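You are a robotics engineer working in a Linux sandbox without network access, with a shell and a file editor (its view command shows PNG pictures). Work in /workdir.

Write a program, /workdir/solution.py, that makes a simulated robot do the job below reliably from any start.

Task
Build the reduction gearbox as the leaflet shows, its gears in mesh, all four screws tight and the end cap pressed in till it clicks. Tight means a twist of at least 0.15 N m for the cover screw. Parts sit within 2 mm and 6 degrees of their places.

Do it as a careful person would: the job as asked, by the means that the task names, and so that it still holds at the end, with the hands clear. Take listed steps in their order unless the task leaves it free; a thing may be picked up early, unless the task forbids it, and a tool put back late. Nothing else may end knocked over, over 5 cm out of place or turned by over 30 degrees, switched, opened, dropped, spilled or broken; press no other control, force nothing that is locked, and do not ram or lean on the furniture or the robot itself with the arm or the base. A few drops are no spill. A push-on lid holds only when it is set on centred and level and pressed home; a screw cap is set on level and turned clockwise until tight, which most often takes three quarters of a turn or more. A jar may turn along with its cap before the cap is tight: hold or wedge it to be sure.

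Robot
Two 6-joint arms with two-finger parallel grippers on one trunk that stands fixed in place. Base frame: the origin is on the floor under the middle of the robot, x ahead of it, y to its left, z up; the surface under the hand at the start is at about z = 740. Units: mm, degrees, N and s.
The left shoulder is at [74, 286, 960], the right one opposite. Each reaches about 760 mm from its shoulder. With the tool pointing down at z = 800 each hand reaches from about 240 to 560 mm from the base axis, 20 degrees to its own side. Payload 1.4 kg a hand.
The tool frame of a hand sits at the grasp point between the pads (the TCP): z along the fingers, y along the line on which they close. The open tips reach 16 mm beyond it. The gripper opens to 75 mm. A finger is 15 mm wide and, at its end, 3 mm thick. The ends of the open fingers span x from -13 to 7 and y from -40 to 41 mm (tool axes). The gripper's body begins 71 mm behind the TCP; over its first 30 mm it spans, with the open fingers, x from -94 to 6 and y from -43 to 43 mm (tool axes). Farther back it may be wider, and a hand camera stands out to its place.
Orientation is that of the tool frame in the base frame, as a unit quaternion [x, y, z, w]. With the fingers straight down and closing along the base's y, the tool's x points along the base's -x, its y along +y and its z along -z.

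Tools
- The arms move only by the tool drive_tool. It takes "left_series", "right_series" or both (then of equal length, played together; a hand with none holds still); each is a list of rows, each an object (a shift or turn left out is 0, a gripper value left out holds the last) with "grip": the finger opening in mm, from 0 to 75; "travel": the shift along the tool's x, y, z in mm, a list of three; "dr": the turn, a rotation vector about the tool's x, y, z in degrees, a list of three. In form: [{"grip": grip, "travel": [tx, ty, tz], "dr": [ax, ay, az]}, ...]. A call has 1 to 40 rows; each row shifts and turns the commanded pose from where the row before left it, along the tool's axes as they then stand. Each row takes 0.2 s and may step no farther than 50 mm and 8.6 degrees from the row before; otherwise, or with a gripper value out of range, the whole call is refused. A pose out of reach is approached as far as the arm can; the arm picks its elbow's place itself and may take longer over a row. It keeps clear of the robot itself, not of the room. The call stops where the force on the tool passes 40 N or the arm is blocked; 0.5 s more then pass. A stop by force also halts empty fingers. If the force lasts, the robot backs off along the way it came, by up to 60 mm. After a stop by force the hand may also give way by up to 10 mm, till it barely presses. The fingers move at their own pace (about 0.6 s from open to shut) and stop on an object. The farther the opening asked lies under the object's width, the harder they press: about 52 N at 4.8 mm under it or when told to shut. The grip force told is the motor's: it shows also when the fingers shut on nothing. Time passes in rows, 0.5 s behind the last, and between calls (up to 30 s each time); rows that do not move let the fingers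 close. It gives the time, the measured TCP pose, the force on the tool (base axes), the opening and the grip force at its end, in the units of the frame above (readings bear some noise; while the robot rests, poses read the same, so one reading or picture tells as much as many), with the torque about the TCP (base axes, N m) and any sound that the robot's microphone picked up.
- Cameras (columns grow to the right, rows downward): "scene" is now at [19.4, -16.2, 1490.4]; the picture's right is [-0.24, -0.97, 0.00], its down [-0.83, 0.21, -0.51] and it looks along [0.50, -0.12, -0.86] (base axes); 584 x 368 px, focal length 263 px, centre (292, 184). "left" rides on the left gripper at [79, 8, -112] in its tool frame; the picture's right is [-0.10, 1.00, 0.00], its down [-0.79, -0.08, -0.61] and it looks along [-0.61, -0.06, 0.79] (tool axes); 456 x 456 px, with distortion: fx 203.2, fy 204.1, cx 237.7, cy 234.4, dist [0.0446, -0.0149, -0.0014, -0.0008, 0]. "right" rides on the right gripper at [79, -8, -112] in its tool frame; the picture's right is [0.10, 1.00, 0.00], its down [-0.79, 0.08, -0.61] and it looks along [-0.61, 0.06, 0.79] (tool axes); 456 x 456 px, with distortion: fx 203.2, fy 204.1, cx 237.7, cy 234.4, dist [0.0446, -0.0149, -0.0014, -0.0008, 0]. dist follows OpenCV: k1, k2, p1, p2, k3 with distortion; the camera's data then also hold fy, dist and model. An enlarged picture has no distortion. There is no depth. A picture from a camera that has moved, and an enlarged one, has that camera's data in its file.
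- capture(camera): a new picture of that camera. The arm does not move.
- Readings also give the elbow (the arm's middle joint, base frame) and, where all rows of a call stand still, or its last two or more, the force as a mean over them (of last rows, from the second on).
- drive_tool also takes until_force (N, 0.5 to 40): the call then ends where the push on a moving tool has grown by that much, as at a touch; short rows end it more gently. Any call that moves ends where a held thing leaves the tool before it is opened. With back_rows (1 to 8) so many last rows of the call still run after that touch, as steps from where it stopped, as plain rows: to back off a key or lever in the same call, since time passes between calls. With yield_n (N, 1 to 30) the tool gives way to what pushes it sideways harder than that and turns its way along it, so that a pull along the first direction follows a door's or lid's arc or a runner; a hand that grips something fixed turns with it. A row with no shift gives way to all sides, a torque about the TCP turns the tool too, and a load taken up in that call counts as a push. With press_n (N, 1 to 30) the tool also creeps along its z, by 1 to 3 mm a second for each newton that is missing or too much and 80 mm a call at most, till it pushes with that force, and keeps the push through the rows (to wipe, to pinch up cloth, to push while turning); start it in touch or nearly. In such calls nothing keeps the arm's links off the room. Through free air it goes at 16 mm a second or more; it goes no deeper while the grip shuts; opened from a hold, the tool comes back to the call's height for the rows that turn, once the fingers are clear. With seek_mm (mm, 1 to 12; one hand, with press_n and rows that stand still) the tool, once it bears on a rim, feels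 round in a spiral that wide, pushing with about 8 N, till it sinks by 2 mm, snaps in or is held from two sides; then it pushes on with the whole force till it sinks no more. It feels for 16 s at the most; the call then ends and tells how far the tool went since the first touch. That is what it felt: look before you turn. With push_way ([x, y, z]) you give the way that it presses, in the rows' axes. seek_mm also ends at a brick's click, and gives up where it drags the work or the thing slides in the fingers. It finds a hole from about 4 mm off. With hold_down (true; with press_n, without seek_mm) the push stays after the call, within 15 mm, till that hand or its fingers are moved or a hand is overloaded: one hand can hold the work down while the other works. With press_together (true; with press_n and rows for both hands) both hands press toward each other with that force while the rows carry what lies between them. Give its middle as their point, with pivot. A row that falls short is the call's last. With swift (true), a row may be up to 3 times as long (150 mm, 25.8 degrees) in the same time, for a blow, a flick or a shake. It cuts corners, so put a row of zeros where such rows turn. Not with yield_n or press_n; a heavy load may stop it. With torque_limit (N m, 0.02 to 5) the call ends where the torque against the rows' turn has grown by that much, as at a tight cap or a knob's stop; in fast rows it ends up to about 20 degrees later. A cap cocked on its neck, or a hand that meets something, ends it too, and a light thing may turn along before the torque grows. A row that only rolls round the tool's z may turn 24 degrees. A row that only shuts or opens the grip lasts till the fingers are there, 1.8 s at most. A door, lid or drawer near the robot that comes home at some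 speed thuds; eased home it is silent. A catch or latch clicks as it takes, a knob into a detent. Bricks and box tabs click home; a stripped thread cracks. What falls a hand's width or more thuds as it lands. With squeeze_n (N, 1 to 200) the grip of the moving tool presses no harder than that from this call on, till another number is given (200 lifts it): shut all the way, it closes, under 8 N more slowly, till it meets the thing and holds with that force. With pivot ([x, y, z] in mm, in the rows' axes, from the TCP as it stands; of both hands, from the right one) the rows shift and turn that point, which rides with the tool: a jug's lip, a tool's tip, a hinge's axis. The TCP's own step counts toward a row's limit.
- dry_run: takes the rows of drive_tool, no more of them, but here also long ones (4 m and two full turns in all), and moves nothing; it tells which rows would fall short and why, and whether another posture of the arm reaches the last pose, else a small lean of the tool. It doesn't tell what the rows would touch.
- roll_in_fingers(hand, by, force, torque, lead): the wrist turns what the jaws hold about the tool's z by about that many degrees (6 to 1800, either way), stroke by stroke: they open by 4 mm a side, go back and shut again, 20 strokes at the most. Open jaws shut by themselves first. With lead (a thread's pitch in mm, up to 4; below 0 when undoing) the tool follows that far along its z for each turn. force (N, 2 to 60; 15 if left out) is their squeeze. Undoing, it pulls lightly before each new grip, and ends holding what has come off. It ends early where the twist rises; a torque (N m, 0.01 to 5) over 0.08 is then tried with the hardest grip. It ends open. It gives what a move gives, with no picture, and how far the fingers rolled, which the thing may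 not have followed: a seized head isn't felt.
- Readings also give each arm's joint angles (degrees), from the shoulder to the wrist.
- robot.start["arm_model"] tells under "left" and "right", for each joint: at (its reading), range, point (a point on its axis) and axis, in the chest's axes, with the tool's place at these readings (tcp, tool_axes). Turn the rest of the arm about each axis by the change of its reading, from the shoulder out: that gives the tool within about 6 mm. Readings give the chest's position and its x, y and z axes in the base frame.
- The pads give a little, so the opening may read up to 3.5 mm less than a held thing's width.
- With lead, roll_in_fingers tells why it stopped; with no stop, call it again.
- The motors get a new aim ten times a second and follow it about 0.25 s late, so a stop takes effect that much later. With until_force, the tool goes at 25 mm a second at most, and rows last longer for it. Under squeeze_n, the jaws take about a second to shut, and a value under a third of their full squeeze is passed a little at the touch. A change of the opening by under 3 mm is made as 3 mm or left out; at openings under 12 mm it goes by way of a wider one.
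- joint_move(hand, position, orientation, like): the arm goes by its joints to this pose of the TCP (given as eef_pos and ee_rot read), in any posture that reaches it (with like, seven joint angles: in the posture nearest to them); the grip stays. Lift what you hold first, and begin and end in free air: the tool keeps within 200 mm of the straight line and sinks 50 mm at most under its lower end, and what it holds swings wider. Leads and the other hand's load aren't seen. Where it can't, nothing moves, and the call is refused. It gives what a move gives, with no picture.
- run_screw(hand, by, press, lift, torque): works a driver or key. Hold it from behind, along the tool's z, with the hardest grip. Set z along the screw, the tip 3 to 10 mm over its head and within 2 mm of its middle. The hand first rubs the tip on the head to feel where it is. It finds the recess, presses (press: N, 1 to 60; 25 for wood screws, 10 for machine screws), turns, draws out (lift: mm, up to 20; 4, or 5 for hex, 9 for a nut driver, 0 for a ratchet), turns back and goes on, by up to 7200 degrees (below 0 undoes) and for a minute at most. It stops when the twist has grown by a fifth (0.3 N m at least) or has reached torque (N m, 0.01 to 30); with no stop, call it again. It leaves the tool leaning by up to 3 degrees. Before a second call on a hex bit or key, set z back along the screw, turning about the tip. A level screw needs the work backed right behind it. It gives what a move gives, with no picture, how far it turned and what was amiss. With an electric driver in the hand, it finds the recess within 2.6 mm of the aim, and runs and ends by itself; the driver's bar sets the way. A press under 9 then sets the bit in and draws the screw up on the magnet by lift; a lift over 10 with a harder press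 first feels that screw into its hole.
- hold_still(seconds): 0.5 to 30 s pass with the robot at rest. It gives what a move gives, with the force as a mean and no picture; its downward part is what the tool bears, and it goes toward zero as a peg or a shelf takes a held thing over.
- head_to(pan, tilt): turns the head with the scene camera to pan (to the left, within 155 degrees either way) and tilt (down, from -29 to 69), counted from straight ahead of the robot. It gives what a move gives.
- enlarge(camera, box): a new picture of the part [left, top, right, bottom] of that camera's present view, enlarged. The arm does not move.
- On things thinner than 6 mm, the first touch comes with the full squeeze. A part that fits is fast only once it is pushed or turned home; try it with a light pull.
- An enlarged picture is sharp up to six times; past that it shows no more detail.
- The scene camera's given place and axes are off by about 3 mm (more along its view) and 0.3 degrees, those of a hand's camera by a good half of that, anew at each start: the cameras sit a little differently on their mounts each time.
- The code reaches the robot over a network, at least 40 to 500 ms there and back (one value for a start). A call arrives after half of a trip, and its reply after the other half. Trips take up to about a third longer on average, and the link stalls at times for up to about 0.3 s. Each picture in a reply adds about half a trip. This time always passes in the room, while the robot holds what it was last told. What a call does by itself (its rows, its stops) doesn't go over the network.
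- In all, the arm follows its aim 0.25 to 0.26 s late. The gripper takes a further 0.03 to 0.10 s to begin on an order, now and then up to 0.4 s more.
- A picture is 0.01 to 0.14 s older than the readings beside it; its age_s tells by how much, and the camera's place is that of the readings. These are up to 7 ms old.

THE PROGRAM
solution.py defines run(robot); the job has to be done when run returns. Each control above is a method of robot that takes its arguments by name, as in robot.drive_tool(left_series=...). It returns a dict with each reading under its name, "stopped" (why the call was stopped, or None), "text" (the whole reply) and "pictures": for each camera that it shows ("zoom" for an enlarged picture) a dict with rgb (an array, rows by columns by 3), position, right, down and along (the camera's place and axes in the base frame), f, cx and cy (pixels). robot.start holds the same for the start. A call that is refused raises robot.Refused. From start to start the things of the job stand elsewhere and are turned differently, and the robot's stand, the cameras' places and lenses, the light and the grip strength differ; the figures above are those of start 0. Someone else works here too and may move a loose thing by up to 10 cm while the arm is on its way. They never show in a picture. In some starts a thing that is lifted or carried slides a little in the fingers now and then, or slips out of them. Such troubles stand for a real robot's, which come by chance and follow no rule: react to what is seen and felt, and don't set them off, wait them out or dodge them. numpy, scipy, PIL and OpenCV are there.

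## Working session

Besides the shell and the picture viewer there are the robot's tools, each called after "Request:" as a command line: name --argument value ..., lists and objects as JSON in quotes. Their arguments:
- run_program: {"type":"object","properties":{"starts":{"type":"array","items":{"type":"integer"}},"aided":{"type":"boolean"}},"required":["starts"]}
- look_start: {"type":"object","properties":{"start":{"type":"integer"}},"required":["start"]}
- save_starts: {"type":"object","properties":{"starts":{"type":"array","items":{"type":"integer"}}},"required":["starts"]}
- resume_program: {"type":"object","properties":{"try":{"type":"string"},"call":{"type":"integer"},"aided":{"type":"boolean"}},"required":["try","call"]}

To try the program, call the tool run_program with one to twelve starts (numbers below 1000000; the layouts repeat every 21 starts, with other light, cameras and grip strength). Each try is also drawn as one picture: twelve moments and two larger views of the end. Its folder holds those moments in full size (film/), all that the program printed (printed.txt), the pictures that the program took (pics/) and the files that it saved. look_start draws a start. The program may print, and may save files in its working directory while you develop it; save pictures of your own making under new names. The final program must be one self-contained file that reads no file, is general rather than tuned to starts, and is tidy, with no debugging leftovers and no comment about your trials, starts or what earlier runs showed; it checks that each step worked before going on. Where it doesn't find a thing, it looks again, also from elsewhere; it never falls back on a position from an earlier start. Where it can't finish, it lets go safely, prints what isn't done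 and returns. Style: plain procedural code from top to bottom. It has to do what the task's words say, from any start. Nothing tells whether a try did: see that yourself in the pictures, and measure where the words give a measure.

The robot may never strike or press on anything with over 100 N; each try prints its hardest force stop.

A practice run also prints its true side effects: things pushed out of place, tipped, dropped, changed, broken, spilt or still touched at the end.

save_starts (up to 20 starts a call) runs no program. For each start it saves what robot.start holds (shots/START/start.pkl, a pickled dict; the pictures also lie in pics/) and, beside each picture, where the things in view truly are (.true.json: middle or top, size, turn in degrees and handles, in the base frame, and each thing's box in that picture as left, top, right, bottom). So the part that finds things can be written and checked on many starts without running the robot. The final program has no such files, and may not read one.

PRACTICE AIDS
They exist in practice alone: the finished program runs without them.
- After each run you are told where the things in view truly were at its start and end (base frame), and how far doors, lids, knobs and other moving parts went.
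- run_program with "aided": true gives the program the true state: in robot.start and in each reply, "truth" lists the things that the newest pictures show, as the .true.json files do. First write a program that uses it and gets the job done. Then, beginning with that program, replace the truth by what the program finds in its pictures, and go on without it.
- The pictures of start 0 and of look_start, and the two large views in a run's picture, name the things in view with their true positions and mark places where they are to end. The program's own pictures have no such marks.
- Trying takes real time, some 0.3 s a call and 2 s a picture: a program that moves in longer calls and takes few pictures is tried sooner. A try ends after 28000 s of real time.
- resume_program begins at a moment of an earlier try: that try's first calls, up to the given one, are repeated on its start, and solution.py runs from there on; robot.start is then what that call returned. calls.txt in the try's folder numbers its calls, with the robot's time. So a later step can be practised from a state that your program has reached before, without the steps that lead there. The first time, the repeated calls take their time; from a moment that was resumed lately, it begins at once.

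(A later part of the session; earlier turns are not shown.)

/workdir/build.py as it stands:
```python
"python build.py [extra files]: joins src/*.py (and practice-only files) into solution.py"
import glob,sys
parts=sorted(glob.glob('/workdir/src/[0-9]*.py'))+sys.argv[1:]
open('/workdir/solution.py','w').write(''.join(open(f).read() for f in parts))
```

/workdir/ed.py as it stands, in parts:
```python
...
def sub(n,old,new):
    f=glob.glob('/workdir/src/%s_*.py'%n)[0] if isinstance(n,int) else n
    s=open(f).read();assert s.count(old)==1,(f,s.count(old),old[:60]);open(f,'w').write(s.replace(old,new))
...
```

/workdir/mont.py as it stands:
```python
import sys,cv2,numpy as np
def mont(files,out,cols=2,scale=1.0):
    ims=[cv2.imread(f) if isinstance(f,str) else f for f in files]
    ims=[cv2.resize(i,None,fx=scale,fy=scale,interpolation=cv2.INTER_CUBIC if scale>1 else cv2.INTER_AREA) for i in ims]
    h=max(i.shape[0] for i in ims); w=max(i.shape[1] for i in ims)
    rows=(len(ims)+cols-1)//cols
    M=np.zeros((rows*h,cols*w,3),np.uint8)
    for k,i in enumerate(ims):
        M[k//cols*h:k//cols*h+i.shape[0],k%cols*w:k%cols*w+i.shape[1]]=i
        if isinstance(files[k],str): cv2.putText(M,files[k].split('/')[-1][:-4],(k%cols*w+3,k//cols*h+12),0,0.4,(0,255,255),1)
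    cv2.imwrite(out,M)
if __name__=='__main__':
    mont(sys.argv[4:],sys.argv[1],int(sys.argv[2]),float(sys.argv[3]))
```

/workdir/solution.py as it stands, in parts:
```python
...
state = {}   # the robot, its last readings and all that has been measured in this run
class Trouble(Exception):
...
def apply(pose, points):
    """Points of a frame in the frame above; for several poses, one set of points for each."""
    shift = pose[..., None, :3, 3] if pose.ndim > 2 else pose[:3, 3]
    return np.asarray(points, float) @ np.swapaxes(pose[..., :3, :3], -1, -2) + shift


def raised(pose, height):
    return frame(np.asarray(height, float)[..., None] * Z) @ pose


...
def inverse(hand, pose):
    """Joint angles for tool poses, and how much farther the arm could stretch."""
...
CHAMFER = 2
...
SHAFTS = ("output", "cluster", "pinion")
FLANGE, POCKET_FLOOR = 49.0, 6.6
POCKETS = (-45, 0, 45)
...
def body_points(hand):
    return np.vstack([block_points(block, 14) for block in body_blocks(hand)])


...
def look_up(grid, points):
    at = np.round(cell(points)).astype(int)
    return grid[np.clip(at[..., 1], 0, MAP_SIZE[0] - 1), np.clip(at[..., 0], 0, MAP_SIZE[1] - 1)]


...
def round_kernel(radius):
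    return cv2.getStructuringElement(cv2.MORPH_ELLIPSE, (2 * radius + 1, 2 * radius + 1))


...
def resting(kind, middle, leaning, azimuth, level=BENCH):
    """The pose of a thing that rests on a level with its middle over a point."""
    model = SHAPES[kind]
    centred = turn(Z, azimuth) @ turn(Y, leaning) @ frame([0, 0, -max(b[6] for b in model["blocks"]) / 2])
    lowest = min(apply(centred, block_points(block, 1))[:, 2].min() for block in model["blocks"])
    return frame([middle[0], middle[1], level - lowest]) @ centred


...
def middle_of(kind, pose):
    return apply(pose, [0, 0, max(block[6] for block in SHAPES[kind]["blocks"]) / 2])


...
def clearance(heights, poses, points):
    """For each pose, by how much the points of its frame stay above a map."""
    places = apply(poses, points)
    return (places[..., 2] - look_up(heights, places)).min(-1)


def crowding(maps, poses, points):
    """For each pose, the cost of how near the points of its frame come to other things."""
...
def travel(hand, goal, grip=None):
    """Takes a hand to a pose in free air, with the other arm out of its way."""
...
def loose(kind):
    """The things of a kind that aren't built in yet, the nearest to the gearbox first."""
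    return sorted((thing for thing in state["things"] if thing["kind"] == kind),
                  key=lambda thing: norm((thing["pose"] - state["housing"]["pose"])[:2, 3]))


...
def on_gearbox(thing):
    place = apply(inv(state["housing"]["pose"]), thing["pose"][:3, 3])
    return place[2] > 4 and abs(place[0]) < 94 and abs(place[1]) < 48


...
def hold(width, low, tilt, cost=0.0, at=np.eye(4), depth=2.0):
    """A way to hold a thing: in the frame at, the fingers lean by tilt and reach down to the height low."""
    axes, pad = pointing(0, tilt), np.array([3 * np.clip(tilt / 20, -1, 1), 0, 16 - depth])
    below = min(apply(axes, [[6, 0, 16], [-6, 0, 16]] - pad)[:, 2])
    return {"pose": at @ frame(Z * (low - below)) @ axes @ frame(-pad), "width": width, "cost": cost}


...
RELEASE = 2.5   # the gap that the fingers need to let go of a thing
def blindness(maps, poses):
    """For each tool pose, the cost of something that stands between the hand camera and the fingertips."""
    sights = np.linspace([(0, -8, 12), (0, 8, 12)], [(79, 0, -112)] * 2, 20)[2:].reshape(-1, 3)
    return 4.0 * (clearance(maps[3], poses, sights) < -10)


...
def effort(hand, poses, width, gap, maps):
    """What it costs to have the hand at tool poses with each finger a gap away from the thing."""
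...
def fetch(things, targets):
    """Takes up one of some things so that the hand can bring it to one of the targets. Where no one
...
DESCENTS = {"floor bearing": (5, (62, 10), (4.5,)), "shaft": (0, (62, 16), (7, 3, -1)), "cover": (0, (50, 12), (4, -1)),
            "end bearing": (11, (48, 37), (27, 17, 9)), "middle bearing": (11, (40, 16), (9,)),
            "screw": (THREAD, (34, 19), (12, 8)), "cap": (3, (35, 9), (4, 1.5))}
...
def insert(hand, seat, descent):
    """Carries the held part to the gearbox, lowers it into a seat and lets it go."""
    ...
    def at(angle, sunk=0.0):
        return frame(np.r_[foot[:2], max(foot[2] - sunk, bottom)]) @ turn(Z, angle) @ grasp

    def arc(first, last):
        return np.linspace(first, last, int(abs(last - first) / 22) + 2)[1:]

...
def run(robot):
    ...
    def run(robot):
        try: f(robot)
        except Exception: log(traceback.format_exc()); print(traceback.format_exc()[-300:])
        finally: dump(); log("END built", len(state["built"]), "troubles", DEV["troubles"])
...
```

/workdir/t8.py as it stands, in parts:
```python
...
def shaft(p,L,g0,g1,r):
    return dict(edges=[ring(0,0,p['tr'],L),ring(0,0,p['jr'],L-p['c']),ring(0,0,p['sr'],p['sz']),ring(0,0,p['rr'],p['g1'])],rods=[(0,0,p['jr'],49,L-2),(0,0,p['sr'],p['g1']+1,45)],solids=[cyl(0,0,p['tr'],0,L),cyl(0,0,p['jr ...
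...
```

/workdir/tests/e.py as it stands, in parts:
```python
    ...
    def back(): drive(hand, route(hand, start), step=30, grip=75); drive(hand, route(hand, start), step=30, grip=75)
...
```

```bash
cd /workdir && cat src/7_steps.py src/9_run.py
```

```text
# ---------------------------------------------------------------- building parts in

PITCH, THREAD = 1.25, 8.1   # of the screws, and how far they go into the housing
TIGHT = 0.25                # the twist that ends their turning, in N m
LAG = 2.7                   # a part that stays so far over its aim has been stopped
CLEAR = BENCH + 92          # fingertips are clear of the gearbox at this height
SLAB = (6, 6, 1.5, 0.3, 0.3, 2)

# How far over its seat a part is held last, lined up first and last, and sunk.
DESCENTS = {"floor bearing": (5, (62, 10), (4.5,)), "shaft": (0, (62, 16), (7, 3, -1)), "cover": (0, (50, 12), (4, -1)),
            "end bearing": (11, (48, 37), (27, 17, 9)), "middle bearing": (11, (40, 16), (9,)),
            "screw": (THREAD, (34, 19), (12, 8)), "cap": (3, (35, 9), (4, 1.5))}
# What to try in turn where a part is stopped: shifts along and across the fingers, and a turn for gear teeth.
NUDGES = [(0, 0, 0), (0, 0, 9), (1.3, 0, -9), (-1.3, 0, 17), (0, 1.3, 4), (0, -1.3, -4), (2.4, 0, 13), (-2.4, 0, -13)]
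# Where to touch a cocked bearing: how far from its middle, how near to its seat the fingers can follow it, and a cost.
COCKED_TOUCHES = np.array([(8, 1.5, 0), (9.5, 9, 6)])
# How far aside, above and leaning a part may seem to be when it is home, and when it has entered its seat.
HOME = {"bearing": (3, 1.6, 4), "cover": (5, 4, 2.5), "screw": (4.5, 3.5, 6), "cap": (3, 2, 4),
        **dict.fromkeys(SHAFTS, (4, 3.5, 5))}
ENTERED = {**HOME, "bearing": (14, 12, 32), "screw": (4.5, 12.5, 15), "cap": (3, 11, 15)}


def sight(hand, seat):
    """The pose of a seat as the hand finds it now. The held cover hides the housing from the hand
    camera, so for the cover the head camera tells how the two lie to each other."""
    kind, pose = holding(hand)
    if kind != "cover":
        return look_at_gearbox(hand, 8) @ seat
    seen = look("scene", SHAPES["cover"], [pose], 12, SLAB)
    require(seen is not None, "the cover isn't seen over the housing")
    return pose @ inv(seen) @ state["housing"]["pose"] @ seat


def align(hand, seat, height, tolerance):
    """Brings the held thing to a height over its seat in the gearbox. Gives the seat's pose as seen."""
    for count in range(5):
        seen = sight(hand, seat)
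        miss = (raised(seen, height) - holding(hand)[1])[:3, 3]
        if count == 4 or norm(miss[:2]) < tolerance and abs(miss[2]) < 3:
            return seen
        move(hand, [raised(seen, height) @ state["held"][hand][1]], step=12)


def sink(hand, seen, heights, back):
    """Lowers the held thing toward its seat through some heights. Where it is stopped, the hand wiggles
    it on a spiral, and a gear that stands on teeth also to and fro. Tells whether it got down; if not, it is lifted back."""
    def stopped(lag):
        miss = (holding(hand)[1] - aim)[:3, 3]
        return miss[2] > lag or norm(miss[:2]) > 4.5

    thing, grasp = state["held"][hand]
    for height in heights:
        aim = raised(seen, height)
        move(hand, [aim @ grasp], step=3)
        if stopped(LAG):
            angles = np.radians(np.arange(1, 25) * 45)
            spiral = np.minimum(angles / 3, 3.5)[:, None] * np.c_[np.cos(angles), np.sin(angles), 0 * angles]
            turns = turn(Z, 10 * np.sin(angles / 3) * (thing["kind"] in SHAFTS and height > 5))
            move(hand, [*(frame(spiral) @ aim @ turns @ grasp), aim @ grasp], start=aim @ grasp)
            if stopped(LAG + (0.3 if thing["kind"] in SHAFTS else 1.5)):
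                move(hand, [raised(seen, back) @ grasp], step=6, start=aim @ grasp)
                return False
    for _ in range(2):
        if thing["kind"] == "bearing" and norm((holding(hand)[1] - aim)[:2, 3]) > 1.5:
            move(hand, [aim @ grasp], step=3)
    return True


def insert(hand, seat, descent):
    """Carries the held part to the gearbox, lowers it into a seat and lets it go."""
    _, (first, last), heights = descent
    kind = holding(hand)[0]
    travel(hand, raised(state["housing"]["pose"] @ seat @ state["held"][hand][1], first))
    look_in_hand(hand)
    if kind != "cover":
        look_at_gearbox(hand, 20)
    align(hand, seat, first, 2.5)
    for along, across, angle in NUDGES:
        side = tool(hand)[:3, 1] * [1, 1, 0]
        shift = frame((along * np.cross(side, Z) + across * side) @ state["housing"]["pose"][:3, :3])
        seen = align(hand, shift @ seat @ turn(Z, angle * (kind in SHAFTS)), last, 0.7)
        if sink(hand, seen, heights, last + 2):
            return let_go(hand, RELEASE if kind == "bearing" else 4, max(CLEAR - apply(tool(hand), 16 * Z)[2], 25))
        look_in_hand(hand)
    raise Trouble(f"the {kind} doesn't go in")


def offset(thing, seat):
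    """How a part lies to a seat: aside, above and leaning."""
    pose = inv(state["housing"]["pose"] @ seat) @ thing["pose"]
    return np.array([norm(pose[:2, 3]), pose[2, 3], lean(pose)])


def lies_in(thing, seat, tolerances):
    return np.all(offset(thing, seat) < tolerances[thing["kind"]]) and offset(thing, seat)[1] > -6


def is_cocked(thing, seat):
    aside, _, leaning = offset(thing, seat)
    return thing["kind"] == "bearing" and bool(aside > 3 or leaning > 5)


def inspect(hand, thing, seat):
    """Measures how a part lies in its seat, level or cocked. Gives its pose as the hand finds it."""
    kind, expected = thing["kind"], inv(state["housing"]["pose"]) @ thing["pose"]
    if kind == "cover":
        gearbox, spread = state["housing"]["pose"], (6, 6, 5, 4, 4, 2)
    else:
        gearbox, spread = look_at_gearbox(hand, 10, (kind, thing["pose"])), (2, 2, 4, 5, 5, 0.01)
    level = [gearbox @ raised(expected, -min(drop, offset(thing, seat)[1])) for drop in (0, 4, 9)]
    cocked = [pose @ turn(Z, way) @ turn(Y, angle) for pose in level for way in range(0, 360, 45) for angle in (9, 20)]
    for guesses, least in ((level, 0.6), (level + cocked * (kind != "cover"), 0.45)):
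        seen = look(hand, SHAPES[kind], guesses, 7, spread, least=least, heights=obstacles(thing)[0])
        if seen is not None:
            thing["pose"] = state["housing"]["pose"] @ inv(gearbox) @ seen
            return seen
    forget(thing)
    raise Trouble(f"the {kind} isn't seen in its seat")


def search_gearbox(kind, seats):
    """Looks down at the gearbox for a missing part, which may lie in a seat or have dropped on it."""
    centre = apply(state["housing"]["pose"], FLANGE * Z)
    views = {hand: viewpoints(hand, centre, ranges=(120, 90)) for hand in state["ready"]}
    hand = max(views, key=lambda hand: len(views[hand]))
    require(len(views[hand]), "the gearbox is out of reach")
    travel(hand, views[hand][0], grip=75)
    for seat in seats:
        thing = {"kind": kind, "pose": state["housing"]["pose"] @ raised(seat, 0 if kind in SHAFTS + ("cover",) else 9)}
        state["things"].append(thing)
        with suppress(Trouble):
            return inspect(hand, thing, seat)
        forget(thing)
    if kind in ("bearing", "screw", "cap"):
        gearbox, covered = look_at_gearbox(hand, 20), not wanted()["cover"]
        twins = [(other, gearbox @ seat) for other, seat in state["built"]
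                 if other == kind and abs(seat - seats[0])[2, 3] < 1]
        poses = [gearbox @ resting(kind, (0, 0), leaning, azimuth, level) for level in ((57, 67) if covered else (13.5, FLANGE))
                 for leaning, azimuth in ([(78, azimuth) for azimuth in range(0, 360, 20)] if kind == "screw" else [(0, 0)])]
        seen = look(hand, SHAPES[kind], poses, 90, (6, 6, 5, 10, 10, 0.01), twins, least=0.6)
        thing = seen is not None and {"kind": kind, "pose": state["housing"]["pose"] @ inv(gearbox) @ seen}
        state["things"] += [thing] if thing and on_gearbox(thing) else []


def press(thing, seat, forces):
    """Presses a bearing or the cap home with the fingertips, harder each time till it clicks.
    A cocked bearing is touched on its high side and drawn to the middle of its pocket."""
    kind, pose, cocked = thing["kind"], state["housing"]["pose"] @ seat, is_cocked(thing, seat)
    axis, aside = (inv(pose) @ thing["pose"])[:3, 2:].T * [1, 1, 0]
    high, aside = turn(Z, heading(aside / 14 - axis))[:3, 0], frame(cocked * pose[:3, :3] @ aside)
    ways, touches = PRESSING_HOLDS["cocked" if cocked else kind], COCKED_TOUCHES if cocked else np.array([(0, 9, 0)])
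    spots = frame(touches[:, :1] * high)
    costs, grasps = grasp_costs(kind, raised(pose @ spots, touches[:, 1]), 0, obstacles(thing), ways)
    costs += touches[:, 2:] + np.repeat([0.5 * (hand in state["parked"]) for hand in SIDE], len(ways))
    require(np.isfinite(costs.min()), f"the {kind} can't be reached for pressing")
    touch, k = np.unravel_index(costs.argmin(), costs.shape)
    hand, grasp = list(SIDE)[k // len(ways)], seat @ spots[touch] @ grasps[touch, k]
    clear = max(CLEAR - apply(state["housing"]["pose"] @ grasp, 16 * Z)[2], 25)
    travel(hand, raised(aside @ state["housing"]["pose"] @ grasp, clear), grip=ways[0]["width"])
    proud = max(offset(thing, seat)[1] + 4 * cocked, 4)
    for height in (clear, proud + 8, proud + 3):
        aim = look_at_gearbox(hand, 20 if height == clear else 8, (kind, thing["pose"])) @ grasp
        command = raised(aside @ aim, height)
        move(hand, [command], step=12)
    for force, place in zip(forces, (aside @ aim, aim, aim)):
        command, start = straining(hand, place, np.r_[-force * Z, 0, 0, 0]), command
        heard = state["heard"]
        if drive(hand, [command], step=4, rest=2, start=start)["stopped"]:
            command = None
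        if command is None or state["heard"] != heard:
            break
    move(hand, [raised(aim, clear)], step=12, start=command)
    set_grip(hand, 45)
    thing["pose"] = raised(pose, 2)
    inspect(hand, thing, seat)


def plan_strokes(foot, maps):
    """The hand, its grasp and the run of angles that turn a screw best."""
    plans = []
    for hand in SIDE:
        angles = heading(foot - arm_base(hand)) + np.arange(120, -121, -10)
        for tilt in (15, 22, 28, 35):
            grasp = frame(-2 * X) @ hold(13, 18, tilt)["pose"]
            poses = frame(foot) @ turn(Z, angles) @ grasp
            fine = np.isfinite(effort(hand, poses, 13, 5, maps)) & (room(hand, poses) > 14)
            stroke = max((run[good] for run, good in zip(*(np.split(each, np.flatnonzero(~fine)) for each in (angles, fine)))), key=len)
            plans.append((len(stroke) - tilt / 5 - (hand in state["parked"]), hand, grasp, stroke))
    return max(plans, key=lambda plan: plan[0])[1:]


def tighten(thing, seat):
    """Turns a screw by its head, stroke by stroke, till two strokes running end at the tightening twist."""
    hand, grasp, angles = plan_strokes(apply(state["housing"]["pose"], seat[:3, 3]), obstacles(thing))
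    require(len(angles) > 6, "the screw can't be reached for turning")

    def at(angle, sunk=0.0):
        return frame(np.r_[foot[:2], max(foot[2] - sunk, bottom)]) @ turn(Z, angle) @ grasp

    def arc(first, last):
        return np.linspace(first, last, int(abs(last - first) / 22) + 2)[1:]

    foot, bottom = thing["pose"][:3, 3], -np.inf
    travel(hand, raised(at(angles[len(angles) // 2]), 28), grip=23)
    foot = inspect(hand, thing, seat)[:3, 3]
    require(lies_in(thing, seat, ENTERED), "the screw has missed its hole")
    bottom, heights = foot[2] - offset(thing, seat)[1], obstacles(thing)[0]
    move(hand, [raised(at(angle), 14) for angle in arc(angles[len(angles) // 2], angles[0])], swift=True)
    move(hand, [raised(at(angles[0]), 9)])
    turned = stops = strokes = 0
    while stops < 2 and turned < (THREAD / PITCH + 2.5) * 360 and strokes < 60:
        seen = look(hand, SHAPES["screw"], [frame(foot)], 5, (2, 2, 0.3, 0.3, 0.3, 0.01), heights=heights)
        require(seen is not None, "the screw isn't seen in its hole")
        foot, strokes = seen[:3, 3], strokes + 1
        for _ in range(2):
            if norm((at(angles[0]) - tool(hand))[:3, 3]) > 1.1:
                move(hand, [at(angles[0])], step=8)
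        poses = [at(angle, (angles[0] - angle) / 360 * PITCH) for angle in arc(angles[0], angles[-1])]
        stopped = drive(hand, poses, grip=0, start=at(angles[0]), swift=not stops, torque_limit=TIGHT)["stopped"]
        swept = (angles[0] - heading((tool(hand) @ inv(grasp))[:3, 0]) + 20) % 360 - 20
        if opening(hand) > 6:
            turned, stops = turned + swept, stops + 1 if "torque" in str(stopped) else 0
            foot = foot - Z * swept / 360 * PITCH
        move(hand, [at(angle) for angle in arc(angles[0] - swept, angles[0])], grip=23, swift=True,
             start=None if stopped else poses[-1])
    move(hand, [raised(at(angle), 28) for angle in np.r_[angles[0], arc(angles[0], angles[len(angles) // 2])]], swift=True)
    thing["pose"] = state["housing"]["pose"] @ seat
    inspect(hand, thing, seat)
    require(stops == 2, "the screw doesn't get tight")


# ---------------------------------------------------------------- the steps

def awkwardness(poses, maps):
    """How ill places of the housing suit the work of the two arms."""
    points = apply(poses, [(x, 0, 0) for x in POCKETS] + [(x, y, 0) for x, y in SCREW_HOLES])
    far = np.array([norm((points - arm_base(hand))[..., :2], axis=-1) for hand in SIDE])
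    pockets, screws = np.maximum(far[..., :3] - 505, 0) / 60, np.maximum(far[..., 3:].min(0) - 490, 0) / 30
    return (pockets ** 2).sum((0, 2)) + (screws ** 2).sum(1)


def lifting_cost(poses, maps):
    """What it costs to take the cover from places on the bench to the housing."""
    seats = state["housing"]["pose"] @ frame(FLANGE * Z) @ turn(Z, np.array([0, 180]))
    putting = grasp_costs("cover", seats, RELEASE, maps)[0].min(0)
    return (2 * grasp_costs("cover", poses, 6, maps)[0] + putting - putting.min()).min(1)


def prepare():
    """Calibrates the arms, and slides the housing to where both can work on it."""
    calibrate()
    for _ in range(3):
        if not relocate(state["housing"], awkwardness):
            break
        calibrate()


def install(kind, seats, descent):
    """Builds a part in at one of some seats, from wherever it lies now, and checks that it is home."""
    seats = [seat for seat in seats if not any(other in SHAFTS and kind in SHAFTS and np.allclose(seat[:2, 3], taken[:2, 3])
                                               for other, taken in state["built"])]
    if state["attempt"] and len(loose(kind)) < wanted()[kind]:
        search_gearbox(kind, seats)
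    if not loose(kind) or state["attempt"] > 2 and len(loose(kind)) < wanted()[kind]:
        scan(kind)
    require(loose(kind), f"no {kind} is found")
    thing = loose(kind)[0]
    seat = min(seats, key=lambda seat: offset(thing, seat)[0])
    if not lies_in(thing, seat, ENTERED):
        if kind == "cover":
            while relocate(thing, lifting_cost):
                survey(head_tiles())
                require(loose(kind), "the cover isn't found")
                thing = loose(kind)[0]
            find_housing()
        rise = descent[0]
        plan = fetch([thing] if on_gearbox(thing) else loose(kind), [state["housing"]["pose"] @ raised(seat, rise) for seat in seats])
        thing, seat = plan["thing"], raised(inv(state["housing"]["pose"]) @ plan["target"], -rise)
        insert(plan["hand"], seat, descent)
        if kind != "screw":
            inspect(plan["hand"], thing, seat)
            require(lies_in(thing, seat, ENTERED), f"the {kind} has missed its seat")
    if kind == "screw":
        tighten(thing, seat)
    elif kind == "cap":
        press(thing, seat, (10, 18, 26))
        require("snap" in state["heard"], "the cap hasn't clicked")
    elif kind == "bearing" and (seat[2, 3] > FLANGE or not lies_in(thing, seat, HOME)):
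        press(thing, seat, (2, 7, 12) if is_cocked(thing, seat) else (2, 7))
    require(lies_in(thing, seat, HOME), f"the {kind} isn't home")
    forget(thing)
    state["built"].append((kind, seat))


def find_housing():
    """Measures the open gearbox with the head camera."""
    for hand in SIDE:
        park(hand)
    seen = look("scene", gearbox_shape(), [state["housing"]["pose"]], 15, SLAB)
    require(seen is not None, "the gearbox isn't seen where it was")
    state["housing"]["pose"] = standing(*apply(seen, Z * FLANGE)[:2], heading(seen[:3, 0]))


def free_hands():
    """Puts down what a hand still holds."""
    for hand in SIDE:
        if state["held"][hand] and opening(hand) > 5:
            with suppress(Trouble):
                put_away(hand)
        if state["held"][hand]:
            state["held"][hand] = None
            set_grip(hand, opening(hand) + 10)


def persist(step, *arguments):
    """Does a step; after a trouble it frees the hands, looks at the bench again and starts over.
    Gives the last trouble if the step still fails."""
    state.update(shunned=[], daring=0)
    for state["attempt"] in range(9):
        try:
            state["ruled out"] *= state["attempt"] % 4 < 3
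            if state["attempt"] and step is not prepare:
                survey(head_tiles())
            return step(*arguments)
        except (Trouble, ValueError, cv2.error) as trouble:
            last = trouble
            state["shunned"] += [tool(hand) for hand in SIDE if hand not in state["parked"]]
            free_hands()
    return last


def run(robot):
    def seats(height, *places):
        return [frame([x, y, height]) for x, y in places]

    ends = (POCKETS[0], 0), (POCKETS[2], 0)
    steps = [("housing", prepare)]
    steps += [("floor bearing", install, "bearing", seats(POCKET_FLOOR, (x, 0)), DESCENTS["floor bearing"]) for x in POCKETS]
    steps += [("output shaft", install, "output", seats(POCKET_FLOOR, *ends), DESCENTS["shaft"]),
              ("cluster gear", install, "cluster", seats(POCKET_FLOOR, (0, 0)), DESCENTS["shaft"]),
              ("input pinion", install, "pinion", seats(POCKET_FLOOR, *ends), DESCENTS["shaft"]),
              ("cover", install, "cover", seats(FLANGE, (0, 0)), DESCENTS["cover"])]
    steps += [("cover bearing", install, "bearing", seats(FLANGE + 6, (x, 0)), DESCENTS["end bearing" if x else "middle bearing"])
              for x in POCKETS]
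    steps += [("screw", install, "screw", seats(FLANGE - THREAD, hole), DESCENTS["screw"]) for hole in SCREW_HOLES]
    steps += [("end cap", install, "cap", seats(FLANGE + 14, (0, 0)), DESCENTS["cap"])]

    wake(robot)
    while steps:
        trouble = persist(*steps[0][1:])
        if trouble:
            print(f"Stopped because {trouble}. Not done: {', '.join(step[0] for step in steps)}.")
            break
        del steps[0]
    for hand in SIDE:
        with suppress(Trouble):
            park(hand)
```

```bash
cd /workdir && cat ed.py && rm -rf src_bak10 && cp -r src src_bak10 && cat > /tmp/tidy.py <<'EOF'
import sys
sys.path.insert(0, '/workdir')
from ed import sub
sub(2, '''        [(0, 0, *size, CHAMFER) for size in ((93.75, 47.8, 12.7, 0.35), (93.75, 47.8, 12.7, 6.75), (92.7, 46.8, 12, 7.9),
                                             (66, 21, 21, 16.4), (64.6, 19.6, 19.6, 18))]
''', '''        [(0, 0, *size, CHAMFER) for size in ((93.75, 47.8, 12.7, 0.35), (93.75, 47.8, 12.7, 6.75),
                                             (92.7, 46.8, 12, 7.9), (66, 21, 21, 16.4), (64.6, 19.6, 19.6, 18))]
''')
sub(5, '"""Tool poses up, across at the lowest level that clears everything, and down to the goal, with a halt at each corner."""',
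       '"""Tool poses up, across at the lowest level that clears everything, and down, with a halt at each corner."""')
sub(5, '''        return np.r_[(np.array(misses) / [1, 1, 1.3, 0.35, 0.35, 0.25]).ravel(), numbers[:3] / [5, 5, 1], numbers[3:] / 1.7]
''', '''        misses = np.array(misses) / [1, 1, 1.3, 0.35, 0.35, 0.25]
        return np.r_[misses.ravel(), numbers[:3] / [5, 5, 1], numbers[3:] / 1.7]
''')
sub(5, '''    """Maps the bench anew from the head camera's pictures. Parts known to lie on the gearbox are kept,
    and so are those that aren't recognised this time if there is still something in their place."""
''', '''    """Maps the bench anew from the head camera's pictures. Parts known to lie on the gearbox are kept,
    and so are those that aren't recognised this time if there is still something in their place.
    A part that a hand has set down, and that is still there, keeps the pose that it was given."""
''')
sub(5, '''            if other["kind"] == kind and norm((middle_of(kind, other["pose"]) - middle_of(kind, thing["pose"]))[:2]) < 12:
''', '''            shift = middle_of(kind, other["pose"]) - middle_of(kind, thing["pose"])
            if other["kind"] == kind and norm(shift[:2]) < 12:
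''')
sub(6, '''            ways += [hold(width, -0.5 - 0.21 * height, tilt, across * along, at, 3) for tilt in (-15, 0, 15, 28, 36, 43, 48)]
''', '''            ways += [hold(width, -0.5 - 0.21 * height, tilt, across * along, at, 3)
                     for tilt in (-15, 0, 15, 28, 36, 43, 48)]
''')
sub(6, '"""For each tool pose, the cost of a hand camera that hangs too low for a good view of a seat, or looks along a shaft."""',
       '"""For each tool pose, the cost of a hand camera that hangs too low to see a seat, or looks along a shaft."""')
sub(6, '''        cost += 2 * (norm((poses - failed)[..., :2, 3], axis=-1) < 30) * (norm((poses - failed)[..., :3, :3], axis=(-2, -1)) < 0.5)
''', '''        change = poses - failed
        cost += 2 * (norm(change[..., :2, 3], axis=-1) < 30) * (norm(change[..., :3, :3], axis=(-2, -1)) < 0.5)
''')
sub(6, '''    cost[np.isfinite(cost)] += np.where(reach > 6, np.clip(1 - reach / 40, 0, 1) + (inverse(hand, near)[0][:, 5] / 130) ** 2, np.inf)
''', '''    strain = np.clip(1 - reach / 40, 0, 1) + (inverse(hand, near)[0][:, 5] / 130) ** 2
    cost[np.isfinite(cost)] += np.where(reach > 6, strain, np.inf)
''')
sub(6, '''    hitting = clearance(maps[12], near, body_points(hand)) < 4
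    cost[np.isfinite(cost)] += np.where(hitting, np.inf, crowding(maps, near, fingers) + (gap > RELEASE) * blindness(maps, near))
''', '''    hindrance = crowding(maps, near, fingers) + (gap > RELEASE) * blindness(maps, near)
    cost[np.isfinite(cost)] += np.where(clearance(maps[12], near, body_points(hand)) < 4, np.inf, hindrance)
''')
sub(6, '"""For each spot of the map: its place, the free space round it (below zero within things) and how far it is from an arm."""',
       '"""For each spot of the map: its place, the free space round it (negative in things) and how far an arm is."""')
sub(6, '"""The first carry on the cheapest way to bring a thing to one of some targets, with up to two stops on the bench."""',
       '"""The first carry on the cheapest way to bring a thing to one of some targets, by up to two stops."""')
sub(6, '''                plans.append({"cost": total.min(), "thing": thing, "hand": hand, "grasp": way["pose"], "gap": 4, "askew": True,
                              "width": way["width"], "final": False, "target": stages[total.argmin()]})
''', '''                plans.append({"cost": total.min(), "thing": thing, "hand": hand, "grasp": way["pose"], "gap": 4,
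                              "width": way["width"], "askew": True, "final": False, "target": stages[total.argmin()]})
''')
sub(6, '''            plans.append({"cost": cost.min(), "thing": thing, "hand": hand, "touch": touches[cost.argmin()], "stroke": stroke})
''', '''            plans.append({"cost": cost.min(), "thing": thing, "hand": hand, "touch": touches[cost.argmin()],
                          "stroke": stroke})
''')
sub(6, '''        cost[~look_up(cv2.erode(state["mat"].astype("u1"), round_kernel(margin)), apply(paths[:, -1], rim)).all(1)] += price
''', '''        inner = cv2.erode(state["mat"].astype("u1"), round_kernel(margin))
        cost[~look_up(inner, apply(paths[:, -1], rim)).all(1)] += price
''')
sub(6, '''        starting = np.array([effort(hand, thing["pose"] @ way["pose"][None], way["width"], 6, maps)[0] + way["cost"] for way in ways])
''', '''        starting = [effort(hand, thing["pose"] @ way["pose"][None], way["width"], 6, maps)[0] + way["cost"]
                    for way in ways]
''')
sub(6, '''            total = cost[cheapest] + way["cost"] + 2 * effort(hand, paths[cheapest, ::2] @ way["pose"], way["width"], 6, maps).max(1)
''', '''            dragging = effort(hand, paths[cheapest, ::2] @ way["pose"], way["width"], 6, maps).max(1)
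            total = cost[cheapest] + way["cost"] + 2 * dragging
''')
sub(6, '''                          "width": way["width"], "path": paths[k], "in way": [parts[n] for n in np.flatnonzero(in_way[k])]})
''', '''                          "width": way["width"], "path": paths[k],
                          "in way": [parts[n] for n in np.flatnonzero(in_way[k])]})
''')
sub(7, '''    """Lowers the held thing toward its seat through some heights. Where it is stopped, the hand wiggles
    it on a spiral, and a gear that stands on teeth also to and fro. Tells whether it got down; if not, it is lifted back."""
''', '''    """Lowers the held thing toward its seat through some heights. Where it is stopped, the hand wiggles
    it on a spiral, and a gear that stands on teeth also to and fro. Tells whether it got down; if not,
    it is lifted back."""
''')
sub(7, '''        poses = [gearbox @ resting(kind, (0, 0), leaning, azimuth, level) for level in ((57, 67) if covered else (13.5, FLANGE))
                 for leaning, azimuth in ([(78, azimuth) for azimuth in range(0, 360, 20)] if kind == "screw" else [(0, 0)])]
''', '''        turns = [(78, azimuth) for azimuth in range(0, 360, 20)] if kind == "screw" else [(0, 0)]
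        poses = [gearbox @ resting(kind, (0, 0), leaning, azimuth, level)
                 for level in ((57, 67) if covered else (13.5, FLANGE)) for leaning, azimuth in turns]
''')
sub(7, '''            stroke = max((run[good] for run, good in zip(*(np.split(each, np.flatnonzero(~fine)) for each in (angles, fine)))), key=len)
''', '''            runs = np.split(np.arange(len(angles)), np.flatnonzero(~fine))
            stroke = angles[max((run[fine[run]] for run in runs), key=len)]
''')
sub(7, '''    foot, bottom = thing["pose"][:3, 3], -np.inf
    travel(hand, raised(at(angles[len(angles) // 2]), 28), grip=23)
''', '''    foot, bottom, halfway = thing["pose"][:3, 3], -np.inf, angles[len(angles) // 2]
    travel(hand, raised(at(halfway), 28), grip=23)
''')
sub(7, 'for angle in arc(angles[len(angles) // 2], angles[0])], swift=True)', 'for angle in arc(halfway, angles[0])], swift=True)')
sub(7, 'np.r_[angles[0], arc(angles[0], angles[len(angles) // 2])]], swift=True)', 'np.r_[angles[0], arc(angles[0], halfway)]], swift=True)')
sub(7, '''    seats = [seat for seat in seats if not any(other in SHAFTS and kind in SHAFTS and np.allclose(seat[:2, 3], taken[:2, 3])
                                               for other, taken in state["built"])]
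''', '''    taken = [seat for other, seat in state["built"] if other in SHAFTS and kind in SHAFTS]
    seats = [seat for seat in seats if not any(np.allclose(seat[:2, 3], other[:2, 3]) for other in taken)]
''')
sub(7, '''        plan = fetch([thing] if on_gearbox(thing) else loose(kind), [state["housing"]["pose"] @ raised(seat, rise) for seat in seats])
''', '''        targets = [state["housing"]["pose"] @ raised(seat, rise) for seat in seats]
        plan = fetch([thing] if on_gearbox(thing) else loose(kind), targets)
''')
sub(9, '''    steps += [("floor bearing", install, "bearing", seats(POCKET_FLOOR, (x, 0)), DESCENTS["floor bearing"]) for x in POCKETS]
''', '''    steps += [("floor bearing", install, "bearing", seats(POCKET_FLOOR, (x, 0)), DESCENTS["floor bearing"])
              for x in POCKETS]
''')
sub(9, '''    steps += [("cover bearing", install, "bearing", seats(FLANGE + 6, (x, 0)), DESCENTS["end bearing" if x else "middle bearing"])
              for x in POCKETS]
''', '''    steps += [("cover bearing", install, "bearing", seats(FLANGE + 6, (x, 0)),
               DESCENTS["end bearing" if x else "middle bearing"]) for x in POCKETS]
''')
EOF
python /tmp/tidy.py && awk 'length>120 {print FILENAME":"FNR": "$0}' src/*.py; python build.py && python -c "import ast;ast.parse(open('solution.py').read())" && wc -l solution.py; diff -r src src_bak10 | grep -c '^[<>]'
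```

```text
"sub(file, old, new): exact single replacement in src/"
import glob
def sub(n,old,new):
    f=glob.glob('/workdir/src/%s_*.py'%n)[0] if isinstance(n,int) else n
    s=open(f).read();assert s.count(old)==1,(f,s.count(old),old[:60]);open(f,'w').write(s.replace(old,new))
def between(n,a,b,new):
    f=glob.glob('/workdir/src/%s_*.py'%n)[0] if isinstance(n,int) else n
    s=open(f).read();assert s.count(a)==1,(f,s.count(a),a);i=s.index(a);j=s.index(b,i+1) if b else len(s);open(f,'w').write(s[:i]+new+s[j:])
1976 solution.py
86
```

```bash
cd /workdir && cat build.py tests/log.py && sed -n 1,60p t42.py && cat t74.py t69.py | head -80
```

```text
"python build.py [extra files]: joins src/*.py (and practice-only files) into solution.py"
import glob,sys
parts=sorted(glob.glob('/workdir/src/[0-9]*.py'))+sys.argv[1:]
open('/workdir/solution.py','w').write(''.join(open(f).read() for f in parts))


# ======== practice-only logging
import pickle, time, os, traceback, gzip
np.set_printoptions(suppress=True, precision=2, linewidth=200)
DEV = {"n": 0, "fits": [], "looks": [], "step": -1, "resume": None, "until": 99, "troubles": 0}
def log(*a): print("[%d %.0fs]" % (DEV["n"], state.get("read", {}).get("clock", 0)), *a, file=open("log.txt", "a"))
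def wrap(f):
    old = globals()[f.__name__[1:]]
    globals()[f.__name__[1:]] = lambda *a, **k: f(old, *a, **k)
def _trouble(self, *a):
    DEV["troubles"] += 1
    log("TROUBLE", *a, "<", [fr.name for fr in traceback.extract_stack()[:-1] if fr.name[0] not in "_<" and "solution" in fr.filename][::-1][:6])
    Exception.__init__(self, *a)
Trouble.__init__ = _trouble
@wrap
def _call(old, control, **k):
    DEV["n"] += 1
    r = old(control, **k)
    if r.get("heard"): log("HEARD", r["heard"])
    if r.get("stopped"): log("STOP", r["stopped"][:90])
    return r
@wrap
def _enlarged(old, *a):
    v = old(*a); v["n"] = DEV["n"]; return v
@wrap
def _fit(old, view, model, pose, *a, **k):
    r = old(view, model, pose, *a, **k)
    if "n" in view:
        kind = [n for n, m in SHAPES.items() if m is model]
        DEV["fits"].append((view["n"], kind[0] if kind else list(state["built"]) if "parts" in model else model, view["pose"], view["f"], view["centre"], r[0], r[1], pose, np.packbits(view["free"] > 0.5) if not DEV["fits"] or DEV["fits"][-1][0] != view["n"] else None))
    return r
def save(name):
    keep = {k: v for k, v in state.items() if k != "robot"}
    keep["read"] = {k: v for k, v in state["read"].items() if k != "pictures"}
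    keep["lens"] = {k: dict(v, rgb=np.zeros(v["rgb"].shape[:2] + (0,)), free=None) for k, v in state["lens"].items()}
    pickle.dump((DEV["n"], keep), gzip.open("%s.pkl.gz" % name, "wb", compresslevel=1))
def restore(robot, path):
    DEV["n"], keep = pickle.load(gzip.open(path, "rb"))
    state.update(keep, robot=robot)
    state["read"].update({k: v for k, v in robot.start.items() if k != "pictures"})
def dump(): pickle.dump(DEV["fits"], open("fits.pkl", "wb")); pickle.dump(DEV["looks"], open("looks.pkl", "wb"))
@wrap
def _wake(old, robot):
    if DEV["resume"]: restore(robot, "/workdir/runs/%s/step%d.pkl.gz" % DEV["resume"])
    else: old(robot)
@wrap
def _persist(old, step, *a):
    DEV["step"] += 1
    if DEV["resume"] and DEV["step"] < DEV["resume"][1]: return None
    if DEV["step"] > DEV["until"]: return "enough"
    save("step%d" % DEV["step"]); log("==== STEP", DEV["step"], *a[:1])
    try: return old(step, *a)
    finally: dump()
def _noisy(name):
    old = globals()[name]
    def f(*a):
        try: return old(*a)
        except Trouble: raise
        except Exception: log("Traceback", traceback.format_exc()); raise
    globals()[name] = f
for _n in ("prepare", "install", "survey"): _noisy(_n)
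def guarded(f):
    def run(robot):
        try: f(robot)
        except Exception: log(traceback.format_exc()); print(traceback.format_exc()[-300:])
        finally: dump(); log("END built", len(state["built"]), "troubles", DEV["troubles"])
    return run
run = guarded(run)
def F(hand, what=""):
    r = state["read"]; log(what, "at", tool(hand)[:3, 3].round(1), "F", r[hand + "_contact_force"], "T", r[hand + "_wrist_torque"], "open", opening(hand), r[hand + "_grip_force"])
def rel(pose, H=None):
    H = state["housing"]["pose"] if H is None else H
    p = inv(H) @ pose
    return "%s lean %.1f" % (p[:3, 3].round(2), lean(p))
def snap(hand, size=1.0):
    c = tool(hand) @ state["mount"][hand]; w = dict(state["lens"][hand], pose=c)
    enlarged(hand, w, pixels(w, apply(tool(hand), [0, 0, 16])), size); log(" snap")
@wrap
def _look(old, hand, model, poses, *a, **k):
    r = old(hand, model, poses, *a, **k); DEV["looks"].append((DEV["n"], poses, a[:2]))
    log("   look", hand[0], ([n for n, m in SHAPES.items() if m is model] + ["gearbox"])[0], "q %.2f" % DEV["q"], None if r is None else untwist(inv(poses[0]) @ r).round(1))
    return r
@wrap
def _sink(old, hand, seen, heights, back):
    for h in heights:
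        ok = old(hand, seen, [h], back); log("  sink", h, "ok" if ok else "BLOCKED", rel(holding(hand)[1], seen), state["read"][hand + "_contact_force"])
        if not ok: return False
    return True
@wrap
def _align(old, hand, seat, height, *a, **k):
    r = old(hand, seat, height, *a, **k); log("  aligned", height, rel(holding(hand)[1], r)); return r
@wrap
def _plan_carry(old, thing, *a, **k):
    t = time.process_time(); p = old(thing, *a, **k)
    log(" plan", thing["kind"], thing["pose"][:3, 3].round(), "lean %.0f" % lean(thing["pose"]), p["hand"], "cost %.2f" % p["cost"], "final" if p["final"] else "stage %s lean %.0f" % (p["target"][:3, 3].round(), lean(p["target"])),
        "w", p["width"], "gap", p["gap"], "tilts %.0f %.0f" % tuple(np.degrees(np.arcsin(-(q @ p["grasp"])[2, 0])) for q in (thing["pose"], p["target"])), "%.1fs" % (time.process_time() - t))
    return p
@wrap
def _plan_slide(old, thing, *a):
    t = time.process_time(); p = old(thing, *a)
    if np.isfinite(p["cost"]): log(" SLIDE plan", thing["kind"], p["hand"], "%.1f" % p["cost"], p["path"][0][:2, 3].round(), "->", p["path"][-1][:2, 3].round(), "yaw %.0f -> %.0f" % tuple(heading(p["path"][k][:3, 0]) for k in (0, -1)), "w", p["width"], "at", p["grasp"][:2, 3].round(), "tilt %.0f" % (180 - lean(p["grasp"])), [t["kind"] for t in p["in way"]], "%.1fs" % (time.process_time() - t))
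    else: log(" SLIDE plan none")
    return p
@wrap
def _pick(old, plan):
    log(" PICK", plan["thing"]["kind"], plan["hand"])
    if not old(plan): return log("  REPLAN")
    log("  picked", opening(plan["hand"]), state["read"][plan["hand"] + "_grip_force"], untwist(inv(plan["grasp"]) @ state["held"][plan["hand"]][1]).round(1))
    return True
@wrap
def _plan_snatch(old, thing, maps):
    p = old(thing, maps); log(" SNATCH", thing["pose"][:3, 3].round(), "cost %.2f" % p["cost"], *((p["hand"], p["width"], untwist(turn(Y, 78) @ p["grasp"]).round(), p["target"][:2, 3].round()) if "hand" in p else ())); return p
@wrap
def _straining(old, hand, pose, load):
    log("   strain", load.round(1), "at", tool(hand)[:3, 3].round(1), "aim-here", (pose - tool(hand))[:3, 3].round(1), untwist(pose @ inv(tool(hand)))[5].round(1), "F", state["read"][hand + "_contact_force"], "open", opening(hand))
    return old(hand, pose, load)
@wrap
def _survey(old, tiles):
    t = time.process_time(); old(tiles)
    log(" SURVEY %.0fs" % (time.process_time() - t), "yaw %.1f" % heading(state["housing"]["pose"][:3, 0]), " ".join("%s%s%s" % (t["kind"][:3], middle_of(t["kind"], t["pose"])[:2].round().astype(int), "L%.0f" % lean(t["pose"]) if lean(t["pose"]) > 3 else "") for t in state["things"]))
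@wrap
def _scan(old, kind):
    log(" SCAN", kind); old(kind); log(" scanned", [t["pose"][:3, 3].round() for t in loose(kind)])
@wrap
def _solve_offsets(old, s):
    r = old(s); log("   offsets", s[-1][0], state["offsets"][s[-1][0]].round(1), "misses", r[1].round(1)); return r
@wrap
def _inspect(old, hand, thing, seat):
    r = old(hand, thing, seat); log("  INSPECT", thing["kind"], rel(thing["pose"])); return r
@wrap
def _plan_strokes(old, foot, maps):
    r = old(foot, maps); log("  strokes", r[0], "tilt %.0f" % (180 - lean(r[1])), "range", 10 * len(r[2]) - 10); return r
@wrap
def _set_down(old, hand, target, *a):
    log(" SET DOWN", target[:3, 3].round(), "lean %.0f" % lean(target)); old(hand, target, *a)
@wrap
def _drive(old, hand, poses, *a, **k):
    if len(poses) == 25 and state["held"][hand]: log("   WIGGLE from", (tool(hand) - poses[-1])[:3, 3].round(1))
    r = old(hand, poses, *a, **k)
    if len(poses) and norm((poses[-1] - tool(hand))[:3, 3]) > 22 and "torque_limit" not in k and "start" not in k: log("   SHORT", (poses[-1] - tool(hand))[:3, 3].round(), "at", tool(hand)[:3, 3].round(), len(poses))
    if "torque_limit" in k: log("   stroke", (inv(tool(hand)) @ poses[-1])[:3, 3].round(1), "z %.1f" % poses[-1][2, 3], opening(hand), r[hand + "_wrist_torque"][2])
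    return r
@wrap
def _plan_rake(old, thing, maps):
    p = old(thing, maps); log(" RAKE plan", thing["pose"][:3, 3].round(), "cost %.2f" % p["cost"], *((p["hand"], p["stroke"].round(), "tilt %.0f" % (180 - lean(p["touch"]))) if "hand" in p else ())); return p
@wrap
def _rake(old, plan):
    a = plan["thing"]["pose"]; log(" RAKE", plan["thing"]["kind"]); old(plan); log(" RAKED", (middle_of(plan["thing"]["kind"], plan["thing"]["pose"]) - middle_of(plan["thing"]["kind"], a)).round(1))
@wrap
def _let_go(old, hand, *a):
    log("  let go", opening(hand)); old(hand, *a)
@wrap
def _recognise(old, view, model, *a):
    r = old(view, model, *a); DEV["q"] = r[1]; return r
@wrap
def _search_gearbox(old, kind, seats):
    log(" SCAN gearbox", kind); old(kind, seats); log(" scanned", [(rel(t["pose"])) for t in loose(kind) if on_gearbox(t)])
"feasibility of every part in the layouts"
from layouts import *
for s in map(int,sys.argv[1:]):
    layout(s);state['head error']=frame([float(os.environ.get('HE',0)),0,8]);H=state['housing'];o='%d'%s
    for _ in range(2):
        present=awkwardness(H['pose'][None],None)[0];plan=plan_slide(H,awkwardness,[t for t in state['things'] if not SHAPES[t['kind']]['hollows']]) if present>4 else {'cost':np.inf}
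        if plan['cost']+1>=present: break
        H['pose']=plan['path'][-1];o+=' slide->%s %s'%(H['pose'][:2,3].round(),[t['kind'] for t in plan['in way']])
        for t in plan['in way']: 
            m=obstacles(t);H0=H['pose'];H['pose']=plan['path'][0];c=plan_carry(t,stage_poses(t,obstacles(t))[:6],obstacles(t))['cost'];H['pose']=H0;o+='(%.1f)'%c;forget(t)
    o+=' awk %.1f |'%awkwardness(H['pose'][None],None)[0]
    seat={'bearing':(0,0,11),'output':(45,0,7),'cluster':(0,0,7),'pinion':(-45,0,7),'cover':(0,0,49),'screw':(80,35,49),'cap':(0,0,66)}
    for kind in ('bearing','output','cluster','pinion','cover','screw','cap'):
        left=loose(kind)
        while left:
            P=[plan_carry(t,[H['pose']@frame(seat[kind])],obstacles(t)) for t in left];k=int(np.argmin([p['cost'] for p in P]));c=P[k]['cost']
            if np.isinf(c):
                for t in left:
                    o+=' INF %s%s'%(kind,middle_of(kind,t['pose'])[:2].round())
                    if kind=='screw': o+='snatch %.1f'%plan_snatch(t,obstacles(t))['cost']
                    if kind in('screw','bearing','cap'):
                        r=plan_rake(t,obstacles(t));o+=' rake %.1f %s'%(r['cost'],(r['stroke'][:2].round(),round(180-lean(r['touch']))) if 'stroke' in r else '')
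                    if kind=='cover': o+='slide %.1f'%plan_slide(t,lifting_cost,[])['cost']
                for t in left: forget(t)
                break
            for p in P:
                if np.isfinite(p['cost']):
                    if p['cost']>5.5: o+=' %s%s %.1f'%(kind,middle_of(kind,p['thing']['pose'])[:2].round(),p['cost'])
                    if kind!='bearing' or len(loose(kind))>3 or 1: forget(p['thing'])
            left=loose(kind)
    print(o,flush=True)
"deep cocked bearing: clearance of the pressing finger"
from dev import *
for run in ('052_172','052_169','052_179','052_178'):
    load_state(run+'/step9');state['shunned']=[]
    seat=frame([0,0,55]);pose=state['housing']['pose']@seat;cover=[p for k,p in built() if k=='cover'][0];maps=obstacles()
    for radius,level in ((9.5,9),(9.5,1.6),(8,1.6),(8,0)):
        o=[]
        for way in range(0,360,45):
            spot=frame(radius*turn(Z,way)[:3,0]);ways=PRESSING_HOLDS['cocked']
            (c,),(g,)=grasp_costs('bearing',[raised(pose@spot,level)],0,maps,ways);k=c.argmin()
            P=apply(inv(cover)@raised(pose@spot,1)@g[k],np.vstack([np.linspace(a,b,8) for a,b in zip(both_fingers(0)[:-1],both_fingers(0)[1:]) if norm(a-b)<9]))
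            o.append('%.1f/%s%d/%.1f'%(c[k],'lr'[k//len(ways)],TILTS[k%len(ways)],distance(SHAPES['cover'],P).min()))
        print(run,radius,level,' '.join(o))
from dev import *
from layouts import picture
load_state('047_152/step10')
print(state['head error'])
b=loose('bearing')[0];b['pose']=standing(751,271)
seat=state['housing']['pose']@frame([45,0,66])
for i in range(8):
    t=time.time();p=plan_fetch([b],[seat]);print(i,b['pose'][:2,3],p['cost'],p.get('stroke'),p.get('final'),p.get('hand'),'touch' in p and (180-lean(p['touch']),room(p['hand'],frame(rake_spot('bearing',b['pose']))@p['touch'])),'%.1fs'%(time.time()-t))
    if 'stroke' not in p: break
    b['pose']=frame(p['stroke'])@b['pose']
```

```bash
cd /workdir && cat dev.py | head -30; (timeout 500 python t42.py 0 5 13 2>&1 | cut -c1-400) ; timeout 200 python t69.py 2>&1 | tail -8 | cut -c1-200
```

```text
"Development helpers: loads the program's parts without its run()."
import glob,pickle,sys,time
for _f in sorted(glob.glob('/workdir/src/[0-8]*.py')): exec(compile(open(_f).read(),_f,'exec'))
from mont import mont
np.set_printoptions(suppress=True,precision=2,linewidth=170)
def draw(view,items,k=1,gamma=.7):
    im=(255*(np.clip(view['rgb'][:,:,::-1],0,255)/255)**gamma).astype('u1')
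    im=cv2.resize(im,None,fx=k,fy=k,interpolation=cv2.INTER_CUBIC)
    for kind,pose in items:
        _,at,n,pol=visible_edges(view,SHAPES[kind] if isinstance(kind,str) else kind,pose,True)
        for u,s in zip((at+.5)*k-.5,in_sight(view,at)):
            if abs(u).max()<5000: cv2.circle(im,tuple((u*16).astype(int)),9,(0,255,255) if s else (255,0,255),-1,cv2.LINE_AA,4)
    return im

import gzip
def log(*a): print(*a)
def load_state(p):
    n,k=pickle.load(gzip.open(glob.glob('/workdir/runs/'+p.replace('_','_start',1)+'.pkl.gz')[0],'rb'));state.update(k);state.setdefault('daring',0);return n
import json,os
def zoom_files(run):
    ns=[int(l.split()[0]) for l in open(run+'/calls.txt') if 'enlarge' in l];fs=sorted(glob.glob(run+'/pics/*_zoom.png'),key=lambda f:int(os.path.basename(f).split('_')[0]))
    return dict(zip(ns[::-1],fs[::-1]))
def saved_view(run,n):
    f=zoom_files('/workdir/runs/'+run.replace('_','_start'))[n];j=json.load(open(f[:-4]+'.json'));j['rgb']=cv2.imread(f)[:,:,::-1];return as_view(j)
0 awk 3.7 | bearing[558.  21.] 6.4 INF screw[ 376. -424.]snatch inf rake 7.1 (array([-20.,   0.]), 15) INF screw[ 591. -544.]snatch 6.4 rake inf 
5 slide->[482.  -5.] ['bearing', 'cluster', 'cap'](inf)(0.4)(0.8) awk 2.8 | INF bearing[782. 262.] rake 10.2 (array([-30.,  52.]), 55) output[761.  91.] 7.7 INF cover[ 686. -357.]slide 6.6 screw[ 533. -281.] 5.9
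13 slide->[458. -24.] ['bearing', 'cap'](0.0)(0.0) awk 0.5 | INF bearing[666.  24.] rake 9.6 (array([-52.,  30.]), 42) INF cover[ 643. -310.]slide 5.7 screw[ 465. -202.] 7.0
[[ 1.    0.    0.    0.66]
 [-0.    1.   -0.    0.27]
 [-0.    0.    1.    8.08]
 [ 0.    0.    0.    1.  ]]
0 [751. 271.] 9.234567901234568 [ 0. 60.  0.] None left (np.float64(50.0), np.float64(8.462249487823783)) 0.4s
1 [751. 331.] 9.234567901234568 [-42.43  42.43   0.  ] None left (np.float64(50.0), np.float64(7.110842306376981)) 0.4s
2 [708.57 373.43] 2.837719369964814 None True left False 0.2s
```

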